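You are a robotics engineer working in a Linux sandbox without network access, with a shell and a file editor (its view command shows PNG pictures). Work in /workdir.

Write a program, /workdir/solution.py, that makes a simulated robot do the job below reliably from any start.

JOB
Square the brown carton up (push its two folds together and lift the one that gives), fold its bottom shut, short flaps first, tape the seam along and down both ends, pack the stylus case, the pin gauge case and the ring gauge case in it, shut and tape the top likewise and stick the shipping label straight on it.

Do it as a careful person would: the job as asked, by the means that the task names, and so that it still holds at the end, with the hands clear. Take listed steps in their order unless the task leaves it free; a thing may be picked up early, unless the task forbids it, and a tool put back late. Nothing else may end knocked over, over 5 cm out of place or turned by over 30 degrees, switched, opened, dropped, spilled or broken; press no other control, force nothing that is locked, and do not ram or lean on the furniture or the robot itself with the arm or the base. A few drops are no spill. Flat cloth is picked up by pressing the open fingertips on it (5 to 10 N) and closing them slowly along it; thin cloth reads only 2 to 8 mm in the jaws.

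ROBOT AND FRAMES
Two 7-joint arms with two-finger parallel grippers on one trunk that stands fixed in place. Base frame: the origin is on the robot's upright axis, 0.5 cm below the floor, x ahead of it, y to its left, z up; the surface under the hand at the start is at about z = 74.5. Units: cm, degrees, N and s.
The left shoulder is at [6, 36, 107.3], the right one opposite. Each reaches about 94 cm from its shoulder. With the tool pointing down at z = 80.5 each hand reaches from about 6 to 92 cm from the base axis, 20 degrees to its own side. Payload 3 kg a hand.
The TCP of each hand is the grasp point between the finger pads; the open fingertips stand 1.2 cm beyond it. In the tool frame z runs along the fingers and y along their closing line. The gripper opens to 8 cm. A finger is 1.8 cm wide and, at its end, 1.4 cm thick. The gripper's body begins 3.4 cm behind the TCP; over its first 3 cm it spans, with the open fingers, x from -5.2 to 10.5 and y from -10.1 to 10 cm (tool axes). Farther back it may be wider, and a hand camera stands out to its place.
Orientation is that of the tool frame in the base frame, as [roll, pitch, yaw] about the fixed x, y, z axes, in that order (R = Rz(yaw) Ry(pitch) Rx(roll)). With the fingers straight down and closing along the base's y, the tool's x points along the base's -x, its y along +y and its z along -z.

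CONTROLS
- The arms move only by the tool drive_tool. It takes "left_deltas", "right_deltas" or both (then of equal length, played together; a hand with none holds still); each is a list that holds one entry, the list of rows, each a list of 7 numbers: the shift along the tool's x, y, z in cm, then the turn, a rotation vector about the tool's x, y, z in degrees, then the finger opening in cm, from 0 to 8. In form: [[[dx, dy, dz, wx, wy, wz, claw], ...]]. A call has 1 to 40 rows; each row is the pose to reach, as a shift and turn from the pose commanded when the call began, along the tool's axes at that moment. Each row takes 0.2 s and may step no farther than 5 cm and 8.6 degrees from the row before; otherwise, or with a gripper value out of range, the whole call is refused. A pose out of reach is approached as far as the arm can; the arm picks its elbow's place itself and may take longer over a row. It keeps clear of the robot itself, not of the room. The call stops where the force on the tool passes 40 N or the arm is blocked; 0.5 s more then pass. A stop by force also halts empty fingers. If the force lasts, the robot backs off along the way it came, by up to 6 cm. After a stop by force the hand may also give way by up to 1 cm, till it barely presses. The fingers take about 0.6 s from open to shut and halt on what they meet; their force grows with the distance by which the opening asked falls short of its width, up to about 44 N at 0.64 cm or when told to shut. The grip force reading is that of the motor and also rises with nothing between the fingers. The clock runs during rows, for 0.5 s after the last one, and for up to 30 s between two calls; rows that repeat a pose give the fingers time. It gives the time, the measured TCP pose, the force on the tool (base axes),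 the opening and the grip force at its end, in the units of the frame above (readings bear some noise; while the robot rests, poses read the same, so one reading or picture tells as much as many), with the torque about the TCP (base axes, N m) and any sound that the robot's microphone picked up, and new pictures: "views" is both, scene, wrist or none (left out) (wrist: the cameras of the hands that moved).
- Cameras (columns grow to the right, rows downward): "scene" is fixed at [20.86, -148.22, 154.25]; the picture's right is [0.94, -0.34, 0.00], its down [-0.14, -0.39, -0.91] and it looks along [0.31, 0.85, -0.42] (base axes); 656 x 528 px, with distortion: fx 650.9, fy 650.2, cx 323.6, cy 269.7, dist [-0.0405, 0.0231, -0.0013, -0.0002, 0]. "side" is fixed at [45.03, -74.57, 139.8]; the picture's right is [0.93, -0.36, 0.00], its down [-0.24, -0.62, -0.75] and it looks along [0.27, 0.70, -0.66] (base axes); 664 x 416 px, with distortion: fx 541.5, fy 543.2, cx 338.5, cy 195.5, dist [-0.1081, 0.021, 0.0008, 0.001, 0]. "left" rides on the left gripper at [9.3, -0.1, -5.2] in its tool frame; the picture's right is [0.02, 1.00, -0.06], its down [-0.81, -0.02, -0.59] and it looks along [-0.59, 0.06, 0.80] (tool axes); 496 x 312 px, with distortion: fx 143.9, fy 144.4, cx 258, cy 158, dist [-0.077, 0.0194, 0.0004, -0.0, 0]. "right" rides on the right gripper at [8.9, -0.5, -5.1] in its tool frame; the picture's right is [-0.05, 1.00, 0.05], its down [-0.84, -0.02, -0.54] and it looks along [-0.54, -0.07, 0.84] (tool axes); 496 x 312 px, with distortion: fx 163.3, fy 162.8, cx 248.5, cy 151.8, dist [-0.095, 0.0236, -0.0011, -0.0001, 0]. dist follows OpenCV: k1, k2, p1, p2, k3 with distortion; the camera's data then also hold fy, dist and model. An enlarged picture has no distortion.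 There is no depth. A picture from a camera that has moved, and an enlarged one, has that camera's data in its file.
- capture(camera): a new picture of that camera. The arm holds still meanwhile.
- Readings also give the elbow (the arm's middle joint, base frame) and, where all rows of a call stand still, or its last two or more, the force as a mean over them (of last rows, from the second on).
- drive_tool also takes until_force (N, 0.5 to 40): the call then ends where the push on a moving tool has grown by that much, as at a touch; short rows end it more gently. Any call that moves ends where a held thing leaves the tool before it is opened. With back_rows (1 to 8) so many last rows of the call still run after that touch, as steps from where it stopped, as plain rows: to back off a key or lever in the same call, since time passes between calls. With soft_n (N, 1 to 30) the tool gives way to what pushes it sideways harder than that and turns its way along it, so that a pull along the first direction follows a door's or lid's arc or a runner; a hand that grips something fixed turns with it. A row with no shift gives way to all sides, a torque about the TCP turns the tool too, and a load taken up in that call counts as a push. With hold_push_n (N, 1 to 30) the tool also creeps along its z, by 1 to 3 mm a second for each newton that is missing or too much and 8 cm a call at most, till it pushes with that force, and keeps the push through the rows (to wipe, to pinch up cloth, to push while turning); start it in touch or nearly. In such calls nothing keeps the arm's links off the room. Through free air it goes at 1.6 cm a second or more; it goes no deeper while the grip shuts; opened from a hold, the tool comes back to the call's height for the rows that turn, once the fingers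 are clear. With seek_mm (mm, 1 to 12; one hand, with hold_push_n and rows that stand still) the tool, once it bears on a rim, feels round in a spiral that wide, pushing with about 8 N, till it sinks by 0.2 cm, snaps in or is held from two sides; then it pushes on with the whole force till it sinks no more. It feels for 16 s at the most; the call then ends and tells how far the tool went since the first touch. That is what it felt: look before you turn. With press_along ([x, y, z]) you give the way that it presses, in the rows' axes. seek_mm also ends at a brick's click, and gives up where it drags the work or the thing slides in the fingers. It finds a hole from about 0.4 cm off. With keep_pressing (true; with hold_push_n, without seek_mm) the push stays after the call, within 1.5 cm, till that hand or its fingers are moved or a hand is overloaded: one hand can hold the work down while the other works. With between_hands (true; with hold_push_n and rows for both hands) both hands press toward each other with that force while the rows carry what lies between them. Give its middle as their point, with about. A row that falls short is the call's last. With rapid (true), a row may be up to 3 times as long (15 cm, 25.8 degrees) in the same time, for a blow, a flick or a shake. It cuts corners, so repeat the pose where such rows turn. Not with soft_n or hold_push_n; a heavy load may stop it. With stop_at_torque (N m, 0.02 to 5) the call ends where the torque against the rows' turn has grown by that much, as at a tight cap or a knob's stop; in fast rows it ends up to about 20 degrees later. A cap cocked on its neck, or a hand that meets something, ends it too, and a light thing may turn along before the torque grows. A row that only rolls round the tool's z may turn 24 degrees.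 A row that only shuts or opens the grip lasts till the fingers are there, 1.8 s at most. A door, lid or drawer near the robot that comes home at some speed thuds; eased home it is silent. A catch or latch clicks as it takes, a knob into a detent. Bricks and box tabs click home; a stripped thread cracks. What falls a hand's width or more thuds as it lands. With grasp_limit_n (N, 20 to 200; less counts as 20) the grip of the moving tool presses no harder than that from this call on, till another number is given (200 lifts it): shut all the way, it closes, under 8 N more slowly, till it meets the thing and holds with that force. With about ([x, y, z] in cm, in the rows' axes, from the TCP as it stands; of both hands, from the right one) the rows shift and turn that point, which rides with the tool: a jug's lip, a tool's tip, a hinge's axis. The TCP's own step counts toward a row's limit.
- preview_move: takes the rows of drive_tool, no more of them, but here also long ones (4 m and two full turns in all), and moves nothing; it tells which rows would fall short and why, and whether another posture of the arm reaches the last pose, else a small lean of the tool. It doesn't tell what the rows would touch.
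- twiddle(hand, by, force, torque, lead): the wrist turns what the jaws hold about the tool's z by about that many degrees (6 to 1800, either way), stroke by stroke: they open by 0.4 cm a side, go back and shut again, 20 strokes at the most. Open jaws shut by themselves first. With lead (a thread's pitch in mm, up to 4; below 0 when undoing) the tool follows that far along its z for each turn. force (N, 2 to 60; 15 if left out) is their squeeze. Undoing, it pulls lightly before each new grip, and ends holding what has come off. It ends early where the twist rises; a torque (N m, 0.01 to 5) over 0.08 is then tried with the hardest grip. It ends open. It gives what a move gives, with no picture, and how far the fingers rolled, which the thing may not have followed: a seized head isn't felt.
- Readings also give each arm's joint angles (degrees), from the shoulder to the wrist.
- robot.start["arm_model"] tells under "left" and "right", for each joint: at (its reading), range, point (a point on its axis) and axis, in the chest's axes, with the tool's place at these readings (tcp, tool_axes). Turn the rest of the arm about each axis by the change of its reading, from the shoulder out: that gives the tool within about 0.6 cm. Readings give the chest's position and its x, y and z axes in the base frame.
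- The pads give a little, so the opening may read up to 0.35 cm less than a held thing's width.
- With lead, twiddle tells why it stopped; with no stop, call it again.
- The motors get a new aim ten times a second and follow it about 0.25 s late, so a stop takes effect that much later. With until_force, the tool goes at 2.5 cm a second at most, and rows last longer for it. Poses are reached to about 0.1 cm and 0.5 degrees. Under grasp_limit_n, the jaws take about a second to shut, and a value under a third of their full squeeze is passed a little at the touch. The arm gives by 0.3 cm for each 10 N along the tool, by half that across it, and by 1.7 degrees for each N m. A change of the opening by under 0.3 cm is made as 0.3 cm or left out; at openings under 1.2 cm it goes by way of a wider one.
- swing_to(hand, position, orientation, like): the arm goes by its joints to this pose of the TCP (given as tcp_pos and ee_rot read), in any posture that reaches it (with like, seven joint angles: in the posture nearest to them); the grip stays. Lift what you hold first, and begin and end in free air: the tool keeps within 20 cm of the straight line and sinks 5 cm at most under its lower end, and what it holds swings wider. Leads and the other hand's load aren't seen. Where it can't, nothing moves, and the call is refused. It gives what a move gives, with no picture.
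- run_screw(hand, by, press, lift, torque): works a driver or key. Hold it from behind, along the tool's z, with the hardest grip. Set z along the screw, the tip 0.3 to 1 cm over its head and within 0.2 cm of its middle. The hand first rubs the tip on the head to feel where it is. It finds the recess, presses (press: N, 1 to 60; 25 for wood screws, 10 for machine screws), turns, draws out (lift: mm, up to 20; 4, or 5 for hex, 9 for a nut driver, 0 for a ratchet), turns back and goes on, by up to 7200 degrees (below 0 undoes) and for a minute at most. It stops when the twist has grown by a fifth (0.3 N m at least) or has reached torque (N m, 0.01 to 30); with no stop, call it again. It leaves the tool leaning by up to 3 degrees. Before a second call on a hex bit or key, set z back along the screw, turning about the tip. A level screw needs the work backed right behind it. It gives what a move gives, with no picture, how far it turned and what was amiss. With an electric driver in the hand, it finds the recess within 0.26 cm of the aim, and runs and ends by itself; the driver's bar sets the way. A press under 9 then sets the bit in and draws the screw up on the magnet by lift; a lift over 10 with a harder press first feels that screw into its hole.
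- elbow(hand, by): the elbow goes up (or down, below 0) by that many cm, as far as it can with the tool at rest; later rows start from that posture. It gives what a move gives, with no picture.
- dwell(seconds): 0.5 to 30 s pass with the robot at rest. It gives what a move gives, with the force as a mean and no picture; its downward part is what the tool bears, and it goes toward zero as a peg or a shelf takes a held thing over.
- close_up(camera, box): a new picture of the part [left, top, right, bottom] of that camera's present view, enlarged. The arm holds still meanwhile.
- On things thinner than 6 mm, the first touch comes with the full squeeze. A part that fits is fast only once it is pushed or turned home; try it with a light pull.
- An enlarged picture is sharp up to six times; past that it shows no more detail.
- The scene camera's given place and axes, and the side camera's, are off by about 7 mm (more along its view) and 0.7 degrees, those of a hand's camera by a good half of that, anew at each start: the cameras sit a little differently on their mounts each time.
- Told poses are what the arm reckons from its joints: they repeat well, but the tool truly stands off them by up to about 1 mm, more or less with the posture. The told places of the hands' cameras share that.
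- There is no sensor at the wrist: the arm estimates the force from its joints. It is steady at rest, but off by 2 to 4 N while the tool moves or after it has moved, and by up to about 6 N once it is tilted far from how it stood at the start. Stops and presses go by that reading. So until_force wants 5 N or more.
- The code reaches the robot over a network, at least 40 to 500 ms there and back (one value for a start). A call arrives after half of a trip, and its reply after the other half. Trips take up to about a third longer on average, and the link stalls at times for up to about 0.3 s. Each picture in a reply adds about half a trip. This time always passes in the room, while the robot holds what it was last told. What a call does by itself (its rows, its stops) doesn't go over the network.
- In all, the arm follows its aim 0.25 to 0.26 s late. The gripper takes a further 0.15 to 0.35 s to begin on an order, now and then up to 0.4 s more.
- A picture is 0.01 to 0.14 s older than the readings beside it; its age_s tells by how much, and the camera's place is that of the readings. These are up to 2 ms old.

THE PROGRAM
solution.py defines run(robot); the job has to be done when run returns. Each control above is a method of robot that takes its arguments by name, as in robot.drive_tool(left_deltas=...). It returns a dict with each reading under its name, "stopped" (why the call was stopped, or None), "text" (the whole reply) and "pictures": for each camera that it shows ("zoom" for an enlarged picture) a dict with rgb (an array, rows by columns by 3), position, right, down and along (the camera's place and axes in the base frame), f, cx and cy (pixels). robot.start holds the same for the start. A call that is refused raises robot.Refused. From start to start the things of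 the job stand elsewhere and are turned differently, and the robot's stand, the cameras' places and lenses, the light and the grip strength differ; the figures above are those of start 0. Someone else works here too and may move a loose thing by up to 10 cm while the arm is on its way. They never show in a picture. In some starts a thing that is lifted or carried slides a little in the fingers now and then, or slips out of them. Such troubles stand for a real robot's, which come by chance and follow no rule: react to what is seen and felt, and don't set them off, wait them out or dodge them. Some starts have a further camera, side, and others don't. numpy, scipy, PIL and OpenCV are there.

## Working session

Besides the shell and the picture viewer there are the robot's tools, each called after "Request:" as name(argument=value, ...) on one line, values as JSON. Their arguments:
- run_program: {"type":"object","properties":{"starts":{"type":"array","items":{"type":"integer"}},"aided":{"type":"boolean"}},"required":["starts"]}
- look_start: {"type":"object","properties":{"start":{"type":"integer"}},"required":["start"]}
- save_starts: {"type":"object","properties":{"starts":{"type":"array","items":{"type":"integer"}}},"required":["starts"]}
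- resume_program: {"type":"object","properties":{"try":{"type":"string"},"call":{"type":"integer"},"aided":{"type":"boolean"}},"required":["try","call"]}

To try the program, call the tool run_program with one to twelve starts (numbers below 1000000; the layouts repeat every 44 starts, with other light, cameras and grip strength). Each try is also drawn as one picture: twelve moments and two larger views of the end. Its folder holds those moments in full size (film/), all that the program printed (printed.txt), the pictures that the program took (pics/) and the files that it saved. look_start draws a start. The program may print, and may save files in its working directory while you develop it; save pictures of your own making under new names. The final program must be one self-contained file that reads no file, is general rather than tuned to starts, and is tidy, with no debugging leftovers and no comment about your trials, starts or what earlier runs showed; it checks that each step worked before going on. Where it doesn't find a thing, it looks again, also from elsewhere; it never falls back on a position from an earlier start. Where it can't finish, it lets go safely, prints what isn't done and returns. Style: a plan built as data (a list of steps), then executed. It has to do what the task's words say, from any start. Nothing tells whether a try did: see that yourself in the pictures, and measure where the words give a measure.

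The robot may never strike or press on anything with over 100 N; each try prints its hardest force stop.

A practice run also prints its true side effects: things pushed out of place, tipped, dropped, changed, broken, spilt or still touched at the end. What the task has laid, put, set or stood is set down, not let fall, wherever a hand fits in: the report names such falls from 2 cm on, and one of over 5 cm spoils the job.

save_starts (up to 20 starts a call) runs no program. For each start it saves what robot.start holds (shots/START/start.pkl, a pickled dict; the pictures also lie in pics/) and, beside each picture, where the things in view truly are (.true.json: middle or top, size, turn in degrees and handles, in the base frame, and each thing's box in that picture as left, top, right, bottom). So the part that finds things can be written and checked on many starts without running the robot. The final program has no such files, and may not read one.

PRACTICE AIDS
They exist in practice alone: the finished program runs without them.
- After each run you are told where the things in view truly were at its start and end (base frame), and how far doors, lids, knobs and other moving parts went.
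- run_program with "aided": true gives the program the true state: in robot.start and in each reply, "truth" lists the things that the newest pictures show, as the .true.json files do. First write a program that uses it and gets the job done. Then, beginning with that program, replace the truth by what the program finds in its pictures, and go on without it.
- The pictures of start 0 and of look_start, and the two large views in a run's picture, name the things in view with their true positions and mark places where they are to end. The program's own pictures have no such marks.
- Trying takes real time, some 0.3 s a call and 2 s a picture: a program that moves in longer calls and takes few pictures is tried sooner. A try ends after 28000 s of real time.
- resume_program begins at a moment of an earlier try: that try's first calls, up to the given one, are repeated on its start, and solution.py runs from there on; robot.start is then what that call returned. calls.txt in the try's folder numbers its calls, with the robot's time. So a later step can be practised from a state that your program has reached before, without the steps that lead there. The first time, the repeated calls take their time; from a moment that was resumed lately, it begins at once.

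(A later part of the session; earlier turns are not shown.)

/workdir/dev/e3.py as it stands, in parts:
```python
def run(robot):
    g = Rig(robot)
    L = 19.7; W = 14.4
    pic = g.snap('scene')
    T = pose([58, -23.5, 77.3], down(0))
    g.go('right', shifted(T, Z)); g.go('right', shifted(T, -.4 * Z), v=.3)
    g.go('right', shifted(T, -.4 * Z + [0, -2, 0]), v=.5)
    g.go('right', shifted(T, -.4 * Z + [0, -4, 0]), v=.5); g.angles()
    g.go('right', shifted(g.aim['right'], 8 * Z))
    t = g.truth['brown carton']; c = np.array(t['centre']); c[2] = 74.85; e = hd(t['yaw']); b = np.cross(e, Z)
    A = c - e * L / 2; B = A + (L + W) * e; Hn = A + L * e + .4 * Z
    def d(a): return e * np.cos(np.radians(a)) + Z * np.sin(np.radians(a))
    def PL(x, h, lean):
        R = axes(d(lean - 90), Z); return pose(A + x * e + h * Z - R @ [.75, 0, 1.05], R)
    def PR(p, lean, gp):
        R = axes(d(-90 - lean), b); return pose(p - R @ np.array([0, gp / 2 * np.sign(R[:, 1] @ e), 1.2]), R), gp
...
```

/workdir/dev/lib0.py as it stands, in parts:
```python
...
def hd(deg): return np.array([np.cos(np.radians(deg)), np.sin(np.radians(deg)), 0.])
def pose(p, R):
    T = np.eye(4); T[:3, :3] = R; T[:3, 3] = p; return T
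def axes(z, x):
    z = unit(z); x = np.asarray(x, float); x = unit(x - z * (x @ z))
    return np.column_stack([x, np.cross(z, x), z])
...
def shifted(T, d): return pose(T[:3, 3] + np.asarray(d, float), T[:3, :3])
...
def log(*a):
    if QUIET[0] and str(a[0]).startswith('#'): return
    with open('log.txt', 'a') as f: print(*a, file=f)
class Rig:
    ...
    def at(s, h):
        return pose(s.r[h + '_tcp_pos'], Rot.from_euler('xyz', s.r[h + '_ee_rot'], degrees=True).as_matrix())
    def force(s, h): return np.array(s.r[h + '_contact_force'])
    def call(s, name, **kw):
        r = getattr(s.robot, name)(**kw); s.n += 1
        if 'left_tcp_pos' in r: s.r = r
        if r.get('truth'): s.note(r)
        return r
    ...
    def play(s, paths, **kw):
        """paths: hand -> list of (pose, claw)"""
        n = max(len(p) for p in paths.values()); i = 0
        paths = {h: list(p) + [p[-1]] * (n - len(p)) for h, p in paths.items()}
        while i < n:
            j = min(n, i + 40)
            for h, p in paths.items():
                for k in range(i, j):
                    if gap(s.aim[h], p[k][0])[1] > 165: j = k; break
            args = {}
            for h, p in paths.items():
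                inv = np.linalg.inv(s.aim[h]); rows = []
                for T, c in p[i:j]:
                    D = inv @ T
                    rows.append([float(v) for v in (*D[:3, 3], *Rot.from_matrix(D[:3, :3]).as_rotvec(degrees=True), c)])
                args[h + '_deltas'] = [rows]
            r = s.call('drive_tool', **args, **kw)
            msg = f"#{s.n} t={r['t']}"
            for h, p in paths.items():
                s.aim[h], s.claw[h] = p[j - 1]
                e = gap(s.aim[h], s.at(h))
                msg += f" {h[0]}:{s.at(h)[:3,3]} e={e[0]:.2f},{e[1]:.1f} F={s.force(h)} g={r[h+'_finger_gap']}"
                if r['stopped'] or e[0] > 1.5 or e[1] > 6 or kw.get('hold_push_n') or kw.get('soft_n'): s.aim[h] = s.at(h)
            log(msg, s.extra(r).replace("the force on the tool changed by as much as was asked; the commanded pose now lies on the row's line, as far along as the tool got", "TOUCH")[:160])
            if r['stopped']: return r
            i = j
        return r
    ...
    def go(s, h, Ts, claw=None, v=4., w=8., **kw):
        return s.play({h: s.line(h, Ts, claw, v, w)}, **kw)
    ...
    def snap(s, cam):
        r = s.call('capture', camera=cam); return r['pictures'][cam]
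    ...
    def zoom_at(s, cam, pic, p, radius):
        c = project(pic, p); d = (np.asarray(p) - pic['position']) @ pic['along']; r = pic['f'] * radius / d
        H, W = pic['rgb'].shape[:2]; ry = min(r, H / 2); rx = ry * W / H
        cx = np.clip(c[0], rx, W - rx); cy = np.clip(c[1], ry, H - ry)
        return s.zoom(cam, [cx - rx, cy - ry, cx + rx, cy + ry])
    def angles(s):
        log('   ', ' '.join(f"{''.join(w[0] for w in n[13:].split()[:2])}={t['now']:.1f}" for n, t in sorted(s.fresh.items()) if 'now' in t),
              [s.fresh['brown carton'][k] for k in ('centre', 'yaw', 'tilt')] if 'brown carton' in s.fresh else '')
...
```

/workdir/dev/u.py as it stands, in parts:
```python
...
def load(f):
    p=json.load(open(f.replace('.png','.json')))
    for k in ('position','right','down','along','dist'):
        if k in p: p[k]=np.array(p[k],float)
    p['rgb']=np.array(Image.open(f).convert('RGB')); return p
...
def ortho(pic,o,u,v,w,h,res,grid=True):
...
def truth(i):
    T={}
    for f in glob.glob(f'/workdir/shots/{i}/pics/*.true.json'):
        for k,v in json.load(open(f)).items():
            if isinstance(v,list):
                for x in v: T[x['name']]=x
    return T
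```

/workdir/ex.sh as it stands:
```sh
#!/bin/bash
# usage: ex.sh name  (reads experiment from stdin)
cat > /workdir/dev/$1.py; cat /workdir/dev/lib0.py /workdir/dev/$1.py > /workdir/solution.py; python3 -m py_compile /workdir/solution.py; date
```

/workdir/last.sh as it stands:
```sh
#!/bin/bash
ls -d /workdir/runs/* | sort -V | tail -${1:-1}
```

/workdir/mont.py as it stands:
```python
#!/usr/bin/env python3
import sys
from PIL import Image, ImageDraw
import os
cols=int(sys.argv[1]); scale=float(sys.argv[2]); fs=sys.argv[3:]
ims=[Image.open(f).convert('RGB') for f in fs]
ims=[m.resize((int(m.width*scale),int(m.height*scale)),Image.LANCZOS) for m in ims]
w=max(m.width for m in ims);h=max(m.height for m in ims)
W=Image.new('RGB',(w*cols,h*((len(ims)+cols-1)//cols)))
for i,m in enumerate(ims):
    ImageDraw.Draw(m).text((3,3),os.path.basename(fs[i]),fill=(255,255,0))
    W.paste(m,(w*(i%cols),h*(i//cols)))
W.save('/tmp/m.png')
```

```bash
cd /workdir; R=$(./last.sh); cat $R/log.txt | cut -c1-230 | sed 's/[a-z][bt]=-\?0.[0-9] //g'; ./mont.py 4 .5 $R/pics/*zoom*.png
```

```text
#2 t=10.3 r:[ 57.94 -23.46  78.3 ] e=0.07,0.2 F=[ 0.2  0.6 -0.3] g=8.0 
#3 t=12.1 r:[ 58.07 -23.45  77.29] e=0.40,0.4 F=[-3.5  1.6  8.7] g=8.0 
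#4 t=13.7 r:[ 58.21 -25.34  77.3 ] e=0.48,0.3 F=[-0.1  4.8  7.6] g=8.0 
#5 t=15.3 r:[ 58.23 -27.39  77.29] e=0.47,0.3 F=[1.8 4.2 6.7] g=8.0 
    bw=178.0 lw=2.0 rw=2.0 [[59.2, -20.1, 75.1], -90.0, 0]
#6 t=16.6 r:[ 57.99 -27.48  84.86] e=0.05,0.2 F=[-0.3  0.4  0.2] g=8.0 
#7 t=19.9 l:[59.08 -7.37 81.1 ] e=0.12,0.4 F=[-1.   1.5  0. ] g=4.0 r:[ 59.09 -42.05  81.63] e=0.08,0.4 F=[-0.5  2.   0.9] g=8.0 
#8 t=21.6 l:[59.06 -7.43 78.42] e=2.06,0.5 F=[-1.8  1.1  1.7] g=4.0 r:[ 59.16 -42.09  78.84] e=1.17,0.2 F=[-0.2  1.6 -0.7] g=8.0 stopped in row 5 (left hand): the force on the tool passed its limit at 40 N (the readings are from a
#9 t=23.9 l:[59.48 -9.57 78.04] e=1.72,3.5 F=[-1.4  1.  32.5] g=4.0 r:[ 59.09 -40.4   77.69] e=0.03,0.4 F=[ 0.6  1.2 -0.2] g=8.0 
#10 t=25.9 r:[ 59.04 -40.27  79.73] e=0.09,0.3 F=[0.5 1.3 0.4] g=8.0 
    bw=178.0 lw=2.0 rw=2.0 [[59.1, -19.8, 75.0], -90.0, 0]
#11 t=27.0 l:[59.49 -9.58 78.02] e=0.14,0.1 F=[-3.4  4.8 32.6] g=4.0 r:[ 59.03 -40.19  79.67] e=0.07,0.4 F=[ 0.4  1.4 -0.3] g=8.0 
    bw=178.0 lw=2.0 rw=2.0 [[59.1, -19.8, 75.0], -90.0, 0]
#12 t=28.0 l:[59.51 -9.58 78.01] e=0.29,0.3 F=[-5.2  6.4 33.4] g=4.0 r:[ 59.07 -40.01  79.7 ] e=0.04,0.3 F=[ 0.3  0.1 -0.3] g=8.0 
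    bw=178.0 lw=2.0 rw=2.0 [[59.1, -19.8, 75.0], -90.0, 0]
#13 t=28.9 l:[59.55 -9.61 78.02] e=0.42,0.5 F=[-5.3  8.6 33.1] g=4.0 r:[ 59.05 -39.85  79.75] e=0.09,0.3 F=[-0.4  0.7  0. ] g=8.0 
    bw=178.0 lw=2.0 rw=2.0 [[59.1, -19.8, 75.0], -90.0, 0]
#14 t=29.9 l:[59.62 -9.74 78.  ] e=0.45,0.6 F=[-3.9  9.  32.9] g=4.0 r:[ 59.06 -39.71  79.7 ] e=0.05,0.3 F=[ 1.1  0.9 -0.1] g=8.0 
    bw=178.0 lw=2.0 rw=2.0 [[59.1, -19.8, 75.0], -90.0, 0]
#15 t=30.8 l:[ 59.5  -10.41  78.06] e=0.09,0.1 F=[-1.3  0.3 30.3] g=4.0 r:[ 59.05 -39.57  79.65] e=0.06,0.3 F=[ 0.8  1.5 -0.3] g=8.0 
    bw=178.0 lw=2.0 rw=2.0 [[59.1, -19.8, 75.0], -90.0, 0]
#16 t=31.8 l:[ 59.5  -10.41  78.06] e=0.07,0.1 F=[-3.   3.3 30.2] g=4.0 r:[ 59.04 -39.4   79.7 ] e=0.07,0.4 F=[ 0.5  0.7 -0.3] g=8.0 
    bw=178.0 lw=2.0 rw=2.0 [[59.1, -19.8, 75.0], -90.0, 0]
#17 t=32.8 l:[ 59.5  -10.41  78.05] e=0.21,0.1 F=[-3.5  5.9 30.4] g=4.0 r:[ 59.03 -39.24  79.63] e=0.09,0.4 F=[ 0.6  1.1 -0.1] g=8.0 
    bw=178.0 lw=2.0 rw=2.0 [[59.1, -19.8, 75.0], -90.0, 0]
#18 t=33.7 l:[ 59.52 -10.42  78.04] e=0.35,0.2 F=[-3.4  8.3 30.8] g=4.0 r:[ 59.04 -39.06  79.68] e=0.08,0.4 F=[1.8 2.6 0.4] g=8.0 Traceback (most recent call last):
  File "/workdir/./mont.py", line 6, in <module>
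    ims=[Image.open(f).convert('RGB') for f in fs]
         ~~~~~~~~~~^^^
    fp = builtins.open(filename, "rb")
FileNotFoundError: [Errno 2] No such file or directory: '/workdir/runs/012_start2/pics/*zoom*.png'
```

View /tmp/m.png

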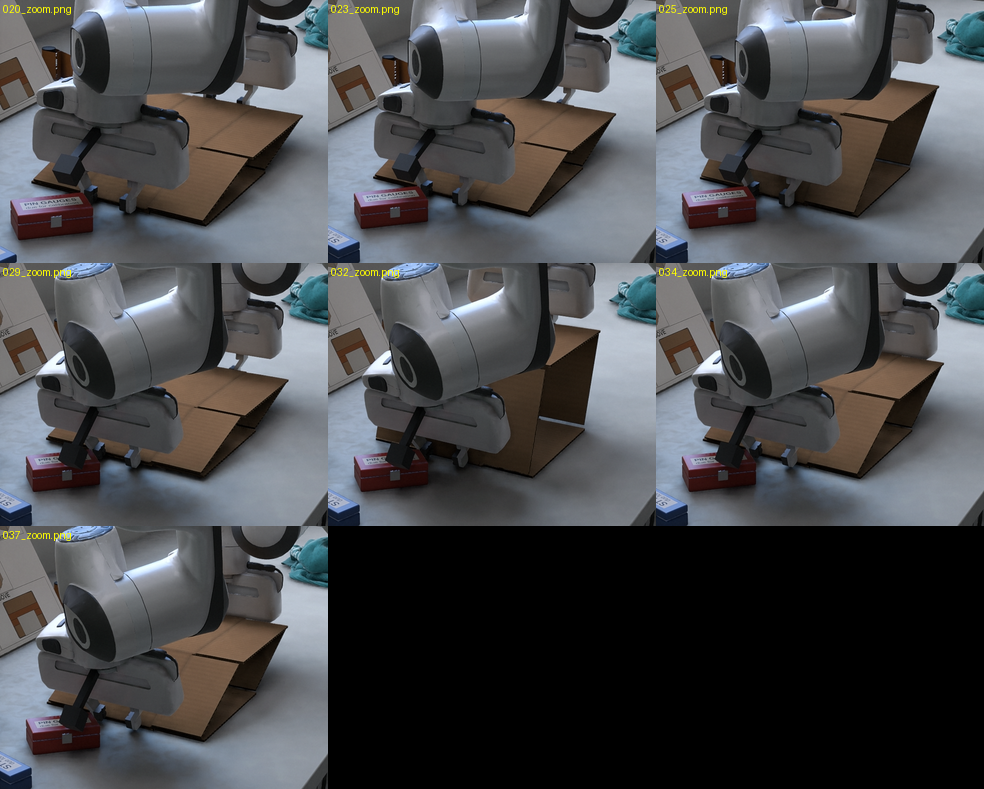

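```bash
cd /workdir/dev && python3 -c "
from u import *
ims=[]
for i in [0,1,2,3,4,10,12,19,26,31,38,39]:
    s=pickle.load(open(f'../shots/{i}/start.pkl','rb')); T=truth(i); z=T['shipping label']['centre'][2]-7.5
    a=[ortho(s['pictures'][c],np.array([0,0,z]),hd(-90),hd(0),(-55,95),(15,115),3.2,False) for c in ('left','right')]
    m=int((55-(s['left_tcp_pos'][1]+s['right_tcp_pos'][1])/2)*3.2)
    im=a[1].copy(); im[:,:m]=a[0][:,:m]; im=np.clip(im*1.3,0,255).astype(np.uint8)
    for x in range(20,115,10):
        for y in range(-90,55,10): cv2.circle(im,(int((55-y)*3.2),int((115-x)*3.2)),2 if y==0 or x==50 else 1,(255,255,0),-1)
    cv2.putText(im,str(i),(5,20),0,.7,(255,0,0),2); ims.append(im)
Image.fromarray(np.vstack([np.hstack(ims[k:k+4]) for k in (0,4,8)])).save('/tmp/m.png')
"
```

```text
(no output)
```

View /tmp/m.png

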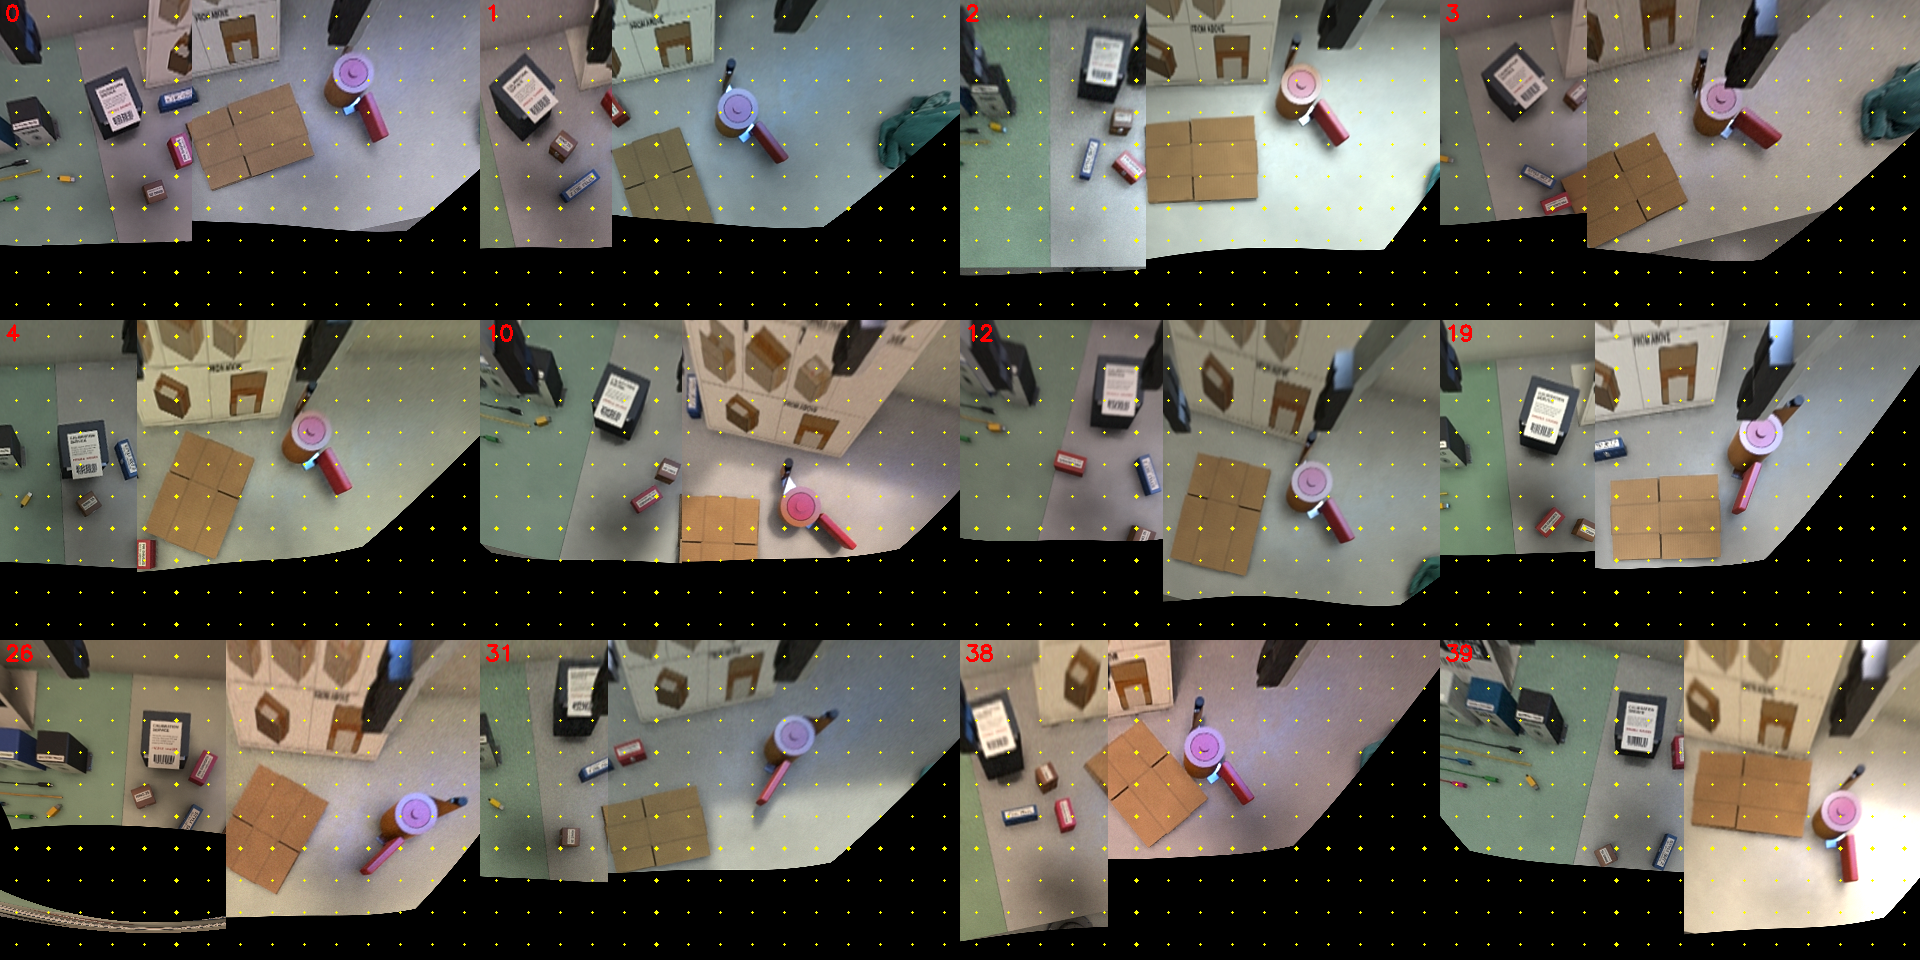

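```bash
cd /workdir && python3 - <<'E'
s=open('dev/lib0.py').read()
s=s.replace("            if r['stopped']: return r\n","            if r['stopped'] and 'as was asked' not in r['stopped']:\n                s.snap('scene'); raise RuntimeError(r['stopped'])\n            if r['stopped']: return r\n")
open('dev/lib0.py','w').write(s)
s=open('dev/e3.py').read()
s=s.replace("    g.go('right', shifted(T, -.4 * Z + [0, -2, 0]), v=.5)\n","").replace("[0, -4, 0]), v=.5","[-5, -9, 0]), v=1")
open('/tmp/e.py','w').write(s)
E
./ex.sh e3 < /tmp/e.py
```

```text
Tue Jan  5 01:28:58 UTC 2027
```

Request:
resume_program(try="006_start2", call=4, aided=true)

```text
start 2: the program crashed; ended at 39 s after 19 calls; force stops 1, the hardest at 45 N; side effects: parcel right is still touched; parcel left is still touched; picture: runs/013_start2/film.png
truly, at the start (base frame, cm): brown carton middle [64.6, -13.0, 75.0], turned -87.0 degrees; stylus case middle [64.8, 15.0, 76.2], turned -15.0 degrees; brown carton inside top [60.2, -13.2, 82.4], turned -87.0 degrees; pin gauge case middle [62.2, 3.1, 76.4], turned -134.0 degrees; ring gauge case middle [76.2, 5.6, 76.5], turned -95.0 degrees; shipping label middle [86.7, 12.5, 82.4], turned -100.0 degrees; brown carton back bottom flap middle [56.6, -27.9, 75.9], turned to 0.0 degrees (shut 90.0, open 0.0); brown carton right bottom flap middle [57.2, -30.5, 75.3], turned to -0.0 degrees (shut 90.0, open 0.0); brown carton back wall middle [65.3, -27.4, 75.9], turned to 178.0 degrees (shut 90.0, open 0.0); brown carton right wall middle [65.5, -30.1, 75.3], turned to 2.0 degrees (shut 90.0, open 0.0); brown carton front bottom flap middle [55.9, -13.5, 75.0], turned to 0.0 degrees (shut 90.0, open 0.0); brown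 carton left bottom flap middle [56.1, -10.8, 75.7], turned to 0.0 degrees (shut 90.0, open 0.0); brown carton back top flap middle [74.0, -27.0, 75.9], turned to 0.0 degrees (shut 90.0, open 0.0); brown carton right top flap middle [73.8, -29.6, 75.3], turned to -0.0 degrees (shut 90.0, open 0.0); brown carton left wall middle [64.5, -10.4, 75.7], turned to 2.0 degrees (shut 90.0, open 0.0); brown carton front top flap middle [73.3, -12.6, 75.0], turned to 0.0 degrees (shut 90.0, open 0.0)
truly, at the end (base frame, cm): brown carton middle [54.4, -24.9, 75.0], turned -90.0 degrees; stylus case middle [64.8, 15.0, 76.2], turned -15.0 degrees; brown carton inside top [50.0, -24.9, 82.4], turned -90.0 degrees; pin gauge case middle [62.2, 3.1, 76.4], turned -134.0 degrees; ring gauge case middle [76.2, 5.6, 76.5], turned -95.0 degrees; shipping label middle [86.7, 12.5, 82.4], turned -100.0 degrees; brown carton left wall middle [54.3, -15.3, 82.4], turned to 86.0 degrees (shut 90.0, open 0.0); brown carton back wall middle [54.4, -25.8, 89.8], turned to 94.0 degrees (shut 90.0, open 0.0); brown carton right wall middle [54.5, -35.4, 82.4], turned to 86.0 degrees (shut 90.0, open 0.0); brown carton left bottom flap middle [46.0, -15.4, 82.4], turned to -0.0 degrees (shut 90.0, open 0.0); brown carton left top flap middle [62.7, -15.3, 82.4], turned to -0.0 degrees (shut 90.0, open 0.0); brown carton back bottom flap middle [45.7, -25.9, 89.8], turned to -0.0 degrees (shut 90.0, open 0.0); brown carton back top flap middle [63.1, -25.8, 89.8], turned to -0.0 degrees (shut 90.0, open 0.0); brown carton right bottom flap middle [46.1, -35.4, 82.4], turned to -0.0 degrees (shut 90.0, open 0.0); brown carton right top flap middle [62.8, -35.3, 82.4], turned to -0.0 degrees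 (shut 90.0, open 0.0); brown carton front bottom flap middle [45.7, -24.9, 75.0], turned to 0.0 degrees (shut 90.0, open 0.0)
truly, parts that move: brown carton back bottom flap turns from 90 (shut) to 0 (open) degrees: 0 at the start, 0 to 0 on the way, -0 at the end; brown carton right bottom flap turns from 90 (shut) to 0 (open) degrees: -0 at the start, -0 to -0 on the way, -0 at the end; brown carton back wall turns from 90 (shut) to 0 (open) degrees: 178 at the start, 93.4 to 178 on the way, 94 at the end; brown carton right wall turns from 90 (shut) to 0 (open) degrees: 2 at the start, 2 to 86.6 on the way, 86 at the end; brown carton front bottom flap turns from 90 (shut) to 0 (open) degrees: 0 at the start, 0 to 0 on the way, 0 at the end; brown carton left bottom flap turns from 90 (shut) to 0 (open) degrees: 0 at the start, 0 to 0 on the way, -0 at the end; brown carton back top flap turns from 90 (shut) to 0 (open) degrees: 0 at the start, 0 to 0 on the way, -0 at the end; brown carton right top flap turns from 90 (shut) to 0 (open) degrees: -0 at the start, -0 to -0 on the way, -0 at the end
Traceback (most recent call last):
  File "solution.py", line 151, in run
    g.play({'left': [(PL(np.interp(t, [70, 95], [0, -.6]), np.interp(t, [70, 95], [1.3, 3]), np.interp(t, [70, 95], [45, 68])), 4) for t in ths], 'right': [V(t, np.interp(t, [70, 95], [-.5, .2])) for t in ths]}); see()
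    ~~~~~~^^^^^^^^^^^^^^^^^^^^^^^^^^^^^^^^^^^^^^^^^^^^^^^^^^^^^^^^^^^^^^^^^^^^^^^^^^^^^^^^^^^^^^^^^^^^^^^^^^^^^^^^^^^^^^^^^^^^^^^^^^^^^^^^^^^^^^^^^^^^^^^^^^^^^^^^^^^^^^^^^^^^^^^^^^^^^^^^^^^^^^^^^^^^^^^^^^^^^^^^^
  File "solution.py", line 73, in play
    s.snap('scene'); raise RuntimeError(r['stopped'])
                     ^^^^^^^^^^^^^^^^^^^^^^^^^^^^^^^^
RuntimeError: stopped in row 6 (right hand): the force on the tool passed its limit at 45 N (the readings are from after the stop); the commanded pose is now the measured one
```

```bash
cd /workdir; R=$(./last.sh); cat $R/log.txt | cut -c1-230 | sed 's/[a-z][bt]=-\?0.[0-9] //g' | tail -n +7; ./mont.py 4 .5 $R/pics/*zoom*.png
```

```text
#7 t=21.4 l:[ 54.06 -12.46  76.35] e=0.05,0.2 F=[-1.7  0.8  1.9] g=4.0 r:[ 54.12 -47.07  77.68] e=0.05,0.3 F=[0.5 1.4 0.8] g=8.0 
#8 t=23.3 l:[ 54.22 -14.41  76.44] e=0.22,0.2 F=[-1.   5.2  2.8] g=4.0 r:[ 54.14 -45.55  77.66] e=0.14,0.3 F=[-0.3 -2.5 -0.5] g=8.0 
#9 t=25.3 r:[ 54.16 -45.45  79.64] e=0.15,0.2 F=[-0.5 -3.2 -1.8] g=8.0 
    bw=178.0 lw=2.1 rw=2.1 [[54.2, -25.0, 75.6], -90.0, 3]
#10 t=26.2 l:[ 54.25 -14.36  76.43] e=0.40,0.3 F=[-2.6  8.6  4.3] g=4.0 r:[ 54.17 -45.39  79.71] e=0.23,0.4 F=[ 0.  -6.8 -1.6] g=8.0 
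    bw=177.9 lw=2.1 rw=2.1 [[54.2, -24.9, 75.6], -90.0, 3]
#11 t=27.2 l:[ 54.29 -14.38  76.43] e=0.54,0.4 F=[-3.4 13.1  5.7] g=4.0 r:[ 54.17 -45.38  79.72] e=0.37,0.4 F=[ 0.5 -9.9 -1.4] g=8.0 
    bw=177.9 lw=2.1 rw=2.1 [[54.2, -25.0, 75.6], -90.0, 3]
#12 t=28.1 l:[ 54.3  -14.38  76.43] e=0.68,0.4 F=[-3.3 15.9  5.8] g=4.0 r:[ 54.2  -45.37  79.75] e=0.52,0.5 F=[  0.5 -13.4  -0.7] g=8.0 
    bw=177.9 lw=2.1 rw=2.1 [[54.2, -25.0, 75.6], -90.0, 4]
#13 t=29.1 l:[ 54.37 -14.42  76.45] e=0.81,0.3 F=[-3.5 17.6  6.2] g=4.0 r:[ 54.22 -45.36  79.77] e=0.66,0.8 F=[  0.5 -15.4  -0.8] g=8.0 
    bw=177.9 lw=2.1 rw=2.1 [[54.3, -25.0, 75.6], -90.0, 4]
#14 t=30.1 l:[ 54.4  -14.44  76.46] e=0.94,0.5 F=[-3.4 21.7  6.5] g=4.0 r:[ 54.25 -45.23  79.87] e=0.70,1.0 F=[ -0.1 -16.6   0.5] g=8.0 
    bw=168.9 lw=11.2 rw=11.1 [[54.3, -25.0, 75.0], -90.0, 0]
#15 t=33.6 l:[ 54.27 -13.8   76.64] e=0.43,0.3 F=[-1.2  6.9  5.4] g=4.0 r:[ 54.14 -39.96  90.  ] e=0.20,0.5 F=[ 1.1 -1.9  3.8] g=3.98 
    bw=116.9 lw=63.1 rw=63.1 [[54.2, -24.9, 75.0], -90.0, 0]
#17 t=36.2 r:[ 54.18 -39.28  90.45] e=0.88,1.0 F=[-3.5 -8.9 17. ] g=3.98 
    bw=113.1 lw=66.9 rw=66.9 [[54.2, -25.0, 75.0], -90.0, 0]
#18 t=38.2 l:[ 54.14 -13.32  77.52] e=0.09,4.3 F=[-1.9  2.   1.6] g=4.0 r:[ 54.42 -34.36  91.72] e=2.26,2.0 F=[0.4 1.5 5.3] g=3.96 stopped in row 6 (right hand): the force on the tool passed its limit at 45 N (the readings are fro
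```

View /tmp/m.png

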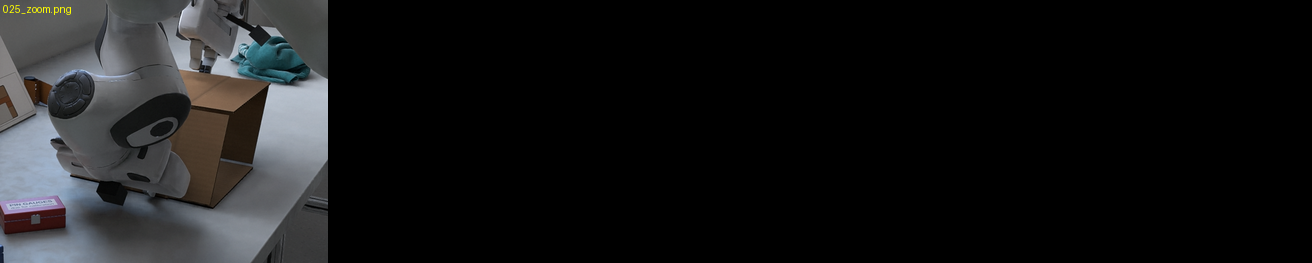

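```bash
cd /workdir && ./ex.sh e4 <<'E'
def run(robot):
    g = Rig(robot)
    L = 19.7; W = 14.4
    pic = g.snap('scene')
    c = np.array([54.2, -25.0, 74.85]); e = hd(-90); b = np.cross(e, Z)
    A = c - e * L / 2; B = A + (L + W) * e; Hn = A + L * e + .4 * Z
    def d(a): return e * np.cos(np.radians(a)) + Z * np.sin(np.radians(a))
    def PL(x, h, lean):
        R = axes(d(lean - 90), Z); return pose(A + x * e + h * Z - R @ [.75, 0, 1.05], R)
    def PR(p, lean, gp):
        R = axes(d(-90 - lean), b); return pose(p - R @ np.array([0, gp / 2 * np.sign(R[:, 1] @ e), 1.2]), R), gp
    def see(): g.zoom_at('scene', pic, c + 5 * Z, 22); g.angles()
    g.aim = {'left': PL(.1, 1.3, 45), 'right': PR(Hn + (W - .3) * d(64), 25, 4)[0]}
    def V(t, pre): return PR(Hn + W * d(t) - pre * Z, np.interp(t, [64, 85], [25, 9]), 4)
    ths = np.arange(68, 89, 4)
    g.play({'left': [(PL(np.interp(t, [64, 88], [0, -.4]), np.interp(t, [64, 88], [1.3, 3]), np.interp(t, [64, 88], [45, 60])), 4) for t in ths], 'right': [V(t, .2) for t in ths]}); see()
    g.go('left', shifted(g.aim['left'], -14 * e + 6 * Z)); g.angles()
    for top in (135,):
        g.play({'right': [V(t, .2) for t in range(90, 111, 5)]}); g.angles()
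        g.play({'right': [V(t, .2) for t in range(115, top + 1, 5)]}); see()
        g.play({'right': [V(t, -.5) for t in range(top, 89, -5)]}); g.angles()
        g.play({'right': [V(t, -1.5) for t in range(90, 59, -5)]}); see()
E
```

```text
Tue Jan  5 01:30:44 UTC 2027
```

Request:
resume_program(try="013_start2", call=20, aided=true)

```text
start 2: the program ran to its end; ended at 48 s after 10 calls; force stops 0; side effects: none; picture: runs/014_start2/film.png
truly, at the start (base frame, cm): brown carton middle [64.6, -13.0, 75.0], turned -87.0 degrees; stylus case middle [64.8, 15.0, 76.2], turned -15.0 degrees; brown carton inside top [60.2, -13.2, 82.4], turned -87.0 degrees; pin gauge case middle [62.2, 3.1, 76.4], turned -134.0 degrees; ring gauge case middle [76.2, 5.6, 76.5], turned -95.0 degrees; shipping label middle [86.7, 12.5, 82.4], turned -100.0 degrees; brown carton back bottom flap middle [56.6, -27.9, 75.9], turned to 0.0 degrees (shut 90.0, open 0.0); brown carton right bottom flap middle [57.2, -30.5, 75.3], turned to -0.0 degrees (shut 90.0, open 0.0); brown carton back wall middle [65.3, -27.4, 75.9], turned to 178.0 degrees (shut 90.0, open 0.0); brown carton right wall middle [65.5, -30.1, 75.3], turned to 2.0 degrees (shut 90.0, open 0.0); brown carton front bottom flap middle [55.9, -13.5, 75.0], turned to 0.0 degrees (shut 90.0, open 0.0); brown carton left bottom flap middle [56.1, -10.8, 75.7], turned to 0.0 degrees (shut 90.0, open 0.0); brown carton back top flap middle [74.0, -27.0, 75.9], turned to 0.0 degrees (shut 90.0, open 0.0); brown carton right top flap middle [73.8, -29.6, 75.3], turned to -0.0 degrees (shut 90.0, open 0.0); brown carton left wall middle [64.5, -10.4, 75.7], turned to 2.0 degrees (shut 90.0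, open 0.0); brown carton front top flap middle [73.3, -12.6, 75.0], turned to 0.0 degrees (shut 90.0, open 0.0)
truly, at the end (base frame, cm): brown carton middle [54.0, -17.6, 75.0], turned -90.0 degrees; stylus case middle [64.8, 15.0, 76.2], turned -15.0 degrees; brown carton inside top [49.5, -17.7, 82.4], turned -90.0 degrees; pin gauge case middle [62.2, 3.1, 76.4], turned -134.0 degrees; ring gauge case middle [76.2, 5.6, 76.5], turned -95.0 degrees; shipping label middle [86.7, 12.5, 82.4], turned -100.0 degrees; brown carton back wall middle [54.1, -29.7, 83.3], turned to 146.8 degrees (shut 90.0, open 0.0); brown carton right wall middle [54.1, -33.6, 79.0], turned to 33.2 degrees (shut 90.0, open 0.0); brown carton left wall middle [53.9, -13.7, 79.3], turned to 33.2 degrees (shut 90.0, open 0.0); brown carton back bottom flap middle [45.4, -29.8, 83.3], turned to 0.0 degrees (shut 90.0, open 0.0); brown carton back top flap middle [62.8, -29.6, 83.3], turned to 0.0 degrees (shut 90.0, open 0.0); brown carton right bottom flap middle [45.8, -33.7, 79.0], turned to -0.0 degrees (shut 90.0, open 0.0); brown carton right top flap middle [62.4, -33.5, 79.0], turned to -0.0 degrees (shut 90.0, open 0.0); brown carton left top flap middle [62.3, -13.7, 79.3], turned to -0.0 degrees (shut 90.0, open 0.0); brown carton left bottom flap middle [45.6, -13.8, 79.3], turned to -0.0 degrees (shut 90.0, open 0.0); brown carton front top flap middle [62.7, -17.6, 75.0], turned to 0.0 degrees (shut 90.0, open 0.0)
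truly, parts that move: brown carton back bottom flap turns from 90 (shut) to 0 (open) degrees: 0 at the start, 0 to 0 on the way, 0 at the end; brown carton right bottom flap turns from 90 (shut) to 0 (open) degrees: -0 at the start, -0 to -0 on the way, -0 at the end; brown carton back wall turns from 90 (shut) to 0 (open) degrees: 178 at the start, 92.4 to 178 on the way, 146.8 at the end; brown carton right wall turns from 90 (shut) to 0 (open) degrees: 2 at the start, 2 to 87.6 on the way, 33.2 at the end; brown carton front bottom flap turns from 90 (shut) to 0 (open) degrees: 0 at the start, 0 to 0 on the way, 0 at the end; brown carton left bottom flap turns from 90 (shut) to 0 (open) degrees: 0 at the start, 0 to 0 on the way, -0 at the end; brown carton back top flap turns from 90 (shut) to 0 (open) degrees: 0 at the start, 0 to 0 on the way, 0 at the end; brown carton right top flap turns from 90 (shut) to 0 (open) degrees: -0 at the start, -0 to -0 on the way, -0 at the end
```

```bash
cd /workdir; R=$(./last.sh); cat $R/log.txt | cut -c1-230 | sed 's/[a-z][bt]=-\?0.[0-9] //g'; ./mont.py 4 .5 $R/pics/*zoom*.png
```

```text
#2 t=36.4 l:[ 54.11 -13.47  77.77] e=0.10,0.2 F=[-1.3  3.4  1.1] g=4.0 r:[ 54.18 -33.72  91.13] e=0.25,0.5 F=[-1.  -1.6  3.9] g=3.98 
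    bw=92.4 lw=87.6 rw=87.6 [[54.2, -25.1, 75.0], -90.0, 0]
#4 t=38.3 l:[54.06  0.32 83.78] e=0.26,0.2 F=[-1.6  0.1  0.2] g=4.0 
    bw=146.8 lw=33.2 rw=33.2 [[54.0, -17.6, 75.0], -90.0, 0]
#5 t=40.1 r:[ 54.06 -28.16  90.01] e=0.16,0.3 F=[ 0.2  2.  -0.1] g=3.96 
    bw=146.8 lw=33.2 rw=33.2 [[54.0, -17.6, 75.0], -90.0, 0]
#6 t=42.0 r:[ 54.12 -22.9   86.67] e=0.10,0.3 F=[0.8 0.7 0.8] g=3.96 
    bw=146.8 lw=33.2 rw=33.2 [[54.0, -17.6, 75.0], -90.0, 0]
#8 t=45.1 r:[ 54.09 -33.17  91.59] e=0.16,0.3 F=[0.  1.1 1. ] g=3.96 
    bw=146.8 lw=33.2 rw=33.2 [[54.0, -17.6, 75.0], -90.0, 0]
#9 t=47.3 r:[ 54.09 -40.84  91.06] e=0.17,0.1 F=[1.  0.5 0.7] g=3.96 
    bw=146.8 lw=33.2 rw=33.2 [[54.0, -17.6, 75.0], -90.0, 0]
```

View /tmp/m.png

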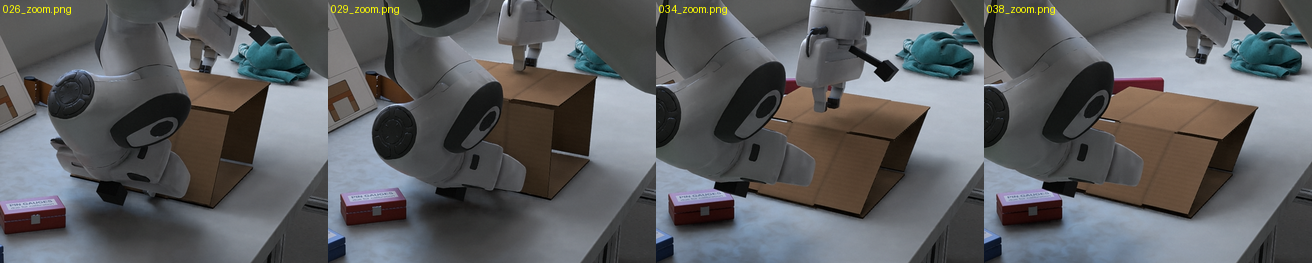

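```bash
cd /workdir && python3 - <<'E'
s=open('dev/e4.py').read()
s=s[:s.index("    g.go('left', shifted(g.aim['left'], -14")]
s+='''    g.play({'right': [V(88, .75)] * 2})
    g.go('left', shifted(g.aim['left'], -18 * e + 6 * Z)); g.angles()
    g.play({'right': [V(t, .75) for t in range(90, 111, 5)]}); g.angles()
    g.play({'right': [V(t, .5) for t in range(115, 136, 5)]}); g.angles()
    g.play({'right': [V(t, .3) for t in range(140, 166, 5)]}); see()
    g.play({'right': [V(t, .2) for t in range(160, 119, -5)]}); g.angles()
    g.play({'right': [V(t, .3) for t in range(115, 89, -5)]}); g.angles()
    g.play({'right': [V(t, -.1) for t in range(85, 49, -5)]}); see()
'''
open('/tmp/e.py','w').write(s)
E
./ex.sh e4 < /tmp/e.py
```

```text
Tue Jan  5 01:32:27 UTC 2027
```

Request:
resume_program(try="013_start2", call=20, aided=true)

```text
start 2: the program crashed; ended at 46 s after 9 calls; force stops 1, the hardest at 48 N; side effects: parcel right is still touched; picture: runs/015_start2/film.png
truly, at the start (base frame, cm): brown carton middle [64.6, -13.0, 75.0], turned -87.0 degrees; stylus case middle [64.8, 15.0, 76.2], turned -15.0 degrees; brown carton inside top [60.2, -13.2, 82.4], turned -87.0 degrees; pin gauge case middle [62.2, 3.1, 76.4], turned -134.0 degrees; ring gauge case middle [76.2, 5.6, 76.5], turned -95.0 degrees; shipping label middle [86.7, 12.5, 82.4], turned -100.0 degrees; brown carton back bottom flap middle [56.6, -27.9, 75.9], turned to 0.0 degrees (shut 90.0, open 0.0); brown carton right bottom flap middle [57.2, -30.5, 75.3], turned to -0.0 degrees (shut 90.0, open 0.0); brown carton back wall middle [65.3, -27.4, 75.9], turned to 178.0 degrees (shut 90.0, open 0.0); brown carton right wall middle [65.5, -30.1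, 75.3], turned to 2.0 degrees (shut 90.0, open 0.0); brown carton front bottom flap middle [55.9, -13.5, 75.0], turned to 0.0 degrees (shut 90.0, open 0.0); brown carton left bottom flap middle [56.1, -10.8, 75.7], turned to 0.0 degrees (shut 90.0, open 0.0); brown carton back top flap middle [74.0, -27.0, 75.9], turned to 0.0 degrees (shut 90.0, open 0.0); brown carton right top flap middle [73.8, -29.6, 75.3], turned to -0.0 degrees (shut 90.0, open 0.0); brown carton left wall middle [64.5, -10.4, 75.7], turned to 2.0 degrees (shut 90.0, open 0.0); brown carton front top flap middle [73.3, -12.6, 75.0], turned to 0.0 degrees (shut 90.0, open 0.0)
truly, at the end (base frame, cm): brown carton middle [54.3, -24.4, 75.0], turned -90.0 degrees; stylus case middle [64.8, 15.0, 76.2], turned -15.0 degrees; brown carton inside top [49.9, -24.4, 82.4], turned -90.0 degrees; pin gauge case middle [62.2, 3.1, 76.4], turned -134.0 degrees; ring gauge case middle [76.2, 5.6, 76.5], turned -95.0 degrees; shipping label middle [86.7, 12.5, 82.4], turned -100.0 degrees; brown carton back wall middle [54.3, -14.1, 85.6], turned to 45.0 degrees (shut 90.0, open 0.0); brown carton right wall middle [54.4, -29.2, 80.4], turned to 135.0 degrees (shut 90.0, open 0.0); brown carton back top flap middle [63.0, -14.1, 85.6], turned to -0.0 degrees (shut 90.0, open 0.0); brown carton back bottom flap middle [45.5, -14.2, 85.6], turned to -0.0 degrees (shut 90.0, open 0.0); brown carton right top flap middle [62.7, -29.2, 80.4], turned to -0.0 degrees (shut 90.0, open 0.0); brown carton right bottom flap middle [46.0, -29.3, 80.4], turned to -0.0 degrees (shut 90.0, open 0.0); brown carton left wall middle [54.2, -9.3, 80.2], turned to 135.0 degrees (shut 90.0, open 0.0); brown carton front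 top flap middle [63.0, -24.3, 75.0], turned to 0.0 degrees (shut 90.0, open 0.0); brown carton front bottom flap middle [45.6, -24.4, 75.0], turned to 0.0 degrees (shut 90.0, open 0.0); brown carton left top flap middle [62.6, -9.2, 80.2], turned to -0.0 degrees (shut 90.0, open 0.0)
truly, parts that move: brown carton back bottom flap turns from 90 (shut) to 0 (open) degrees: 0 at the start, 0 to 0 on the way, -0 at the end; brown carton right bottom flap turns from 90 (shut) to 0 (open) degrees: -0 at the start, -0 to -0 on the way, -0 at the end; brown carton back wall turns from 90 (shut) to 0 (open) degrees: 178 at the start, 45 to 178 on the way, 45 at the end; brown carton right wall turns from 90 (shut) to 0 (open) degrees: 2 at the start, 2 to 135 on the way, 135 at the end; brown carton front bottom flap turns from 90 (shut) to 0 (open) degrees: 0 at the start, 0 to 0 on the way, 0 at the end; brown carton left bottom flap turns from 90 (shut) to 0 (open) degrees: 0 at the start, 0 to 0 on the way, -0 at the end; brown carton back top flap turns from 90 (shut) to 0 (open) degrees: 0 at the start, 0 to 0 on the way, -0 at the end; brown carton right top flap turns from 90 (shut) to 0 (open) degrees: -0 at the start, -0 to -0 on the way, -0 at the end
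Traceback (most recent call last):
  File "solution.py", line 136, in run
    g.play({'right': [V(t, .3) for t in range(140, 166, 5)]}); see()
    ~~~~~~^^^^^^^^^^^^^^^^^^^^^^^^^^^^^^^^^^^^^^^^^^^^^^^^^^^
  File "solution.py", line 73, in play
    s.snap('scene'); raise RuntimeError(r['stopped'])
                     ^^^^^^^^^^^^^^^^^^^^^^^^^^^^^^^^
RuntimeError: stopped in row 3 (right hand): the force on the tool passed its limit at 48 N (the readings are from after the stop); the commanded pose is now the measured one
```

```bash
cd /workdir; R=$(./last.sh); cat $R/log.txt | cut -c1-230 | sed 's/[a-z][bt]=-\?0.[0-9] //g'; ./mont.py 4 .5 $R/pics/*zoom*.png
```

```text
#2 t=36.4 l:[ 54.11 -13.47  77.77] e=0.10,0.2 F=[-1.3  3.4  1.1] g=4.0 r:[ 54.18 -33.72  91.13] e=0.25,0.5 F=[-1.  -1.6  3.9] g=3.98 
    bw=92.4 lw=87.6 rw=87.6 [[54.2, -25.1, 75.0], -90.0, 0]
#4 t=38.0 r:[ 54.2  -33.75  91.08] e=0.72,0.8 F=[-5.1 -1.4 15.8] g=3.96 
#5 t=40.5 l:[54.19  4.41 83.8 ] e=0.15,0.2 F=[-2.4  1.7  0.7] g=4.0 
    bw=92.5 lw=87.5 rw=87.5 [[54.2, -25.0, 75.0], -90.0, 0]
#6 t=42.2 r:[ 54.2  -28.04  90.31] e=0.79,0.7 F=[-2.1  4.3 17.8] g=3.86 
    bw=69.3 lw=110.7 rw=110.7 [[54.2, -25.0, 75.0], -90.0, 0]
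#7 t=44.0 r:[ 54.27 -23.14  87.12] e=0.74,0.7 F=[-1.6 -4.2 15.3] g=4.0 
    bw=45.0 lw=135.0 rw=135.0 [[54.3, -25.3, 75.0], -90.0, 0]
#8 t=45.2 r:[ 54.51 -22.21  87.12] e=7.59,1.7 F=[-0.7  0.2  4.6] g=3.96 stopped in row 3 (right hand): the force on the tool passed its limit at 48 N (the readings are from after the stop); the commanded pose is now the measured o
```

```bash
cd /workdir && python3 - <<'E'
s=open('dev/e4.py').read()
s=s[:s.index("    ths = np.arange(68")]
s+='''    g.aim['right'] = V(135, .5)[0]; g.aim['left'] = g.at('left')
    g.play({'right': [V(t, .5) for t in (131, 131, 131, 131)]}); g.angles()
    g.play({'right': [V(t, .5) for t in range(130, 89, -5)] + [V(90, .5)] * 3}); g.angles()
    g.go('left', PL(-.4, 3, 60))
    for t in (90, 80, 70, 60, 50):
        g.go('right', V(t, -.05)[0], v=.7); g.call('dwell', seconds=.6); log(g.force('left'), g.force('right')); g.angles()
    see()
'''
open('/tmp/e.py','w').write(s)
E
./ex.sh e4 < /tmp/e.py
```

```text
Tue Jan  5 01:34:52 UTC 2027
```

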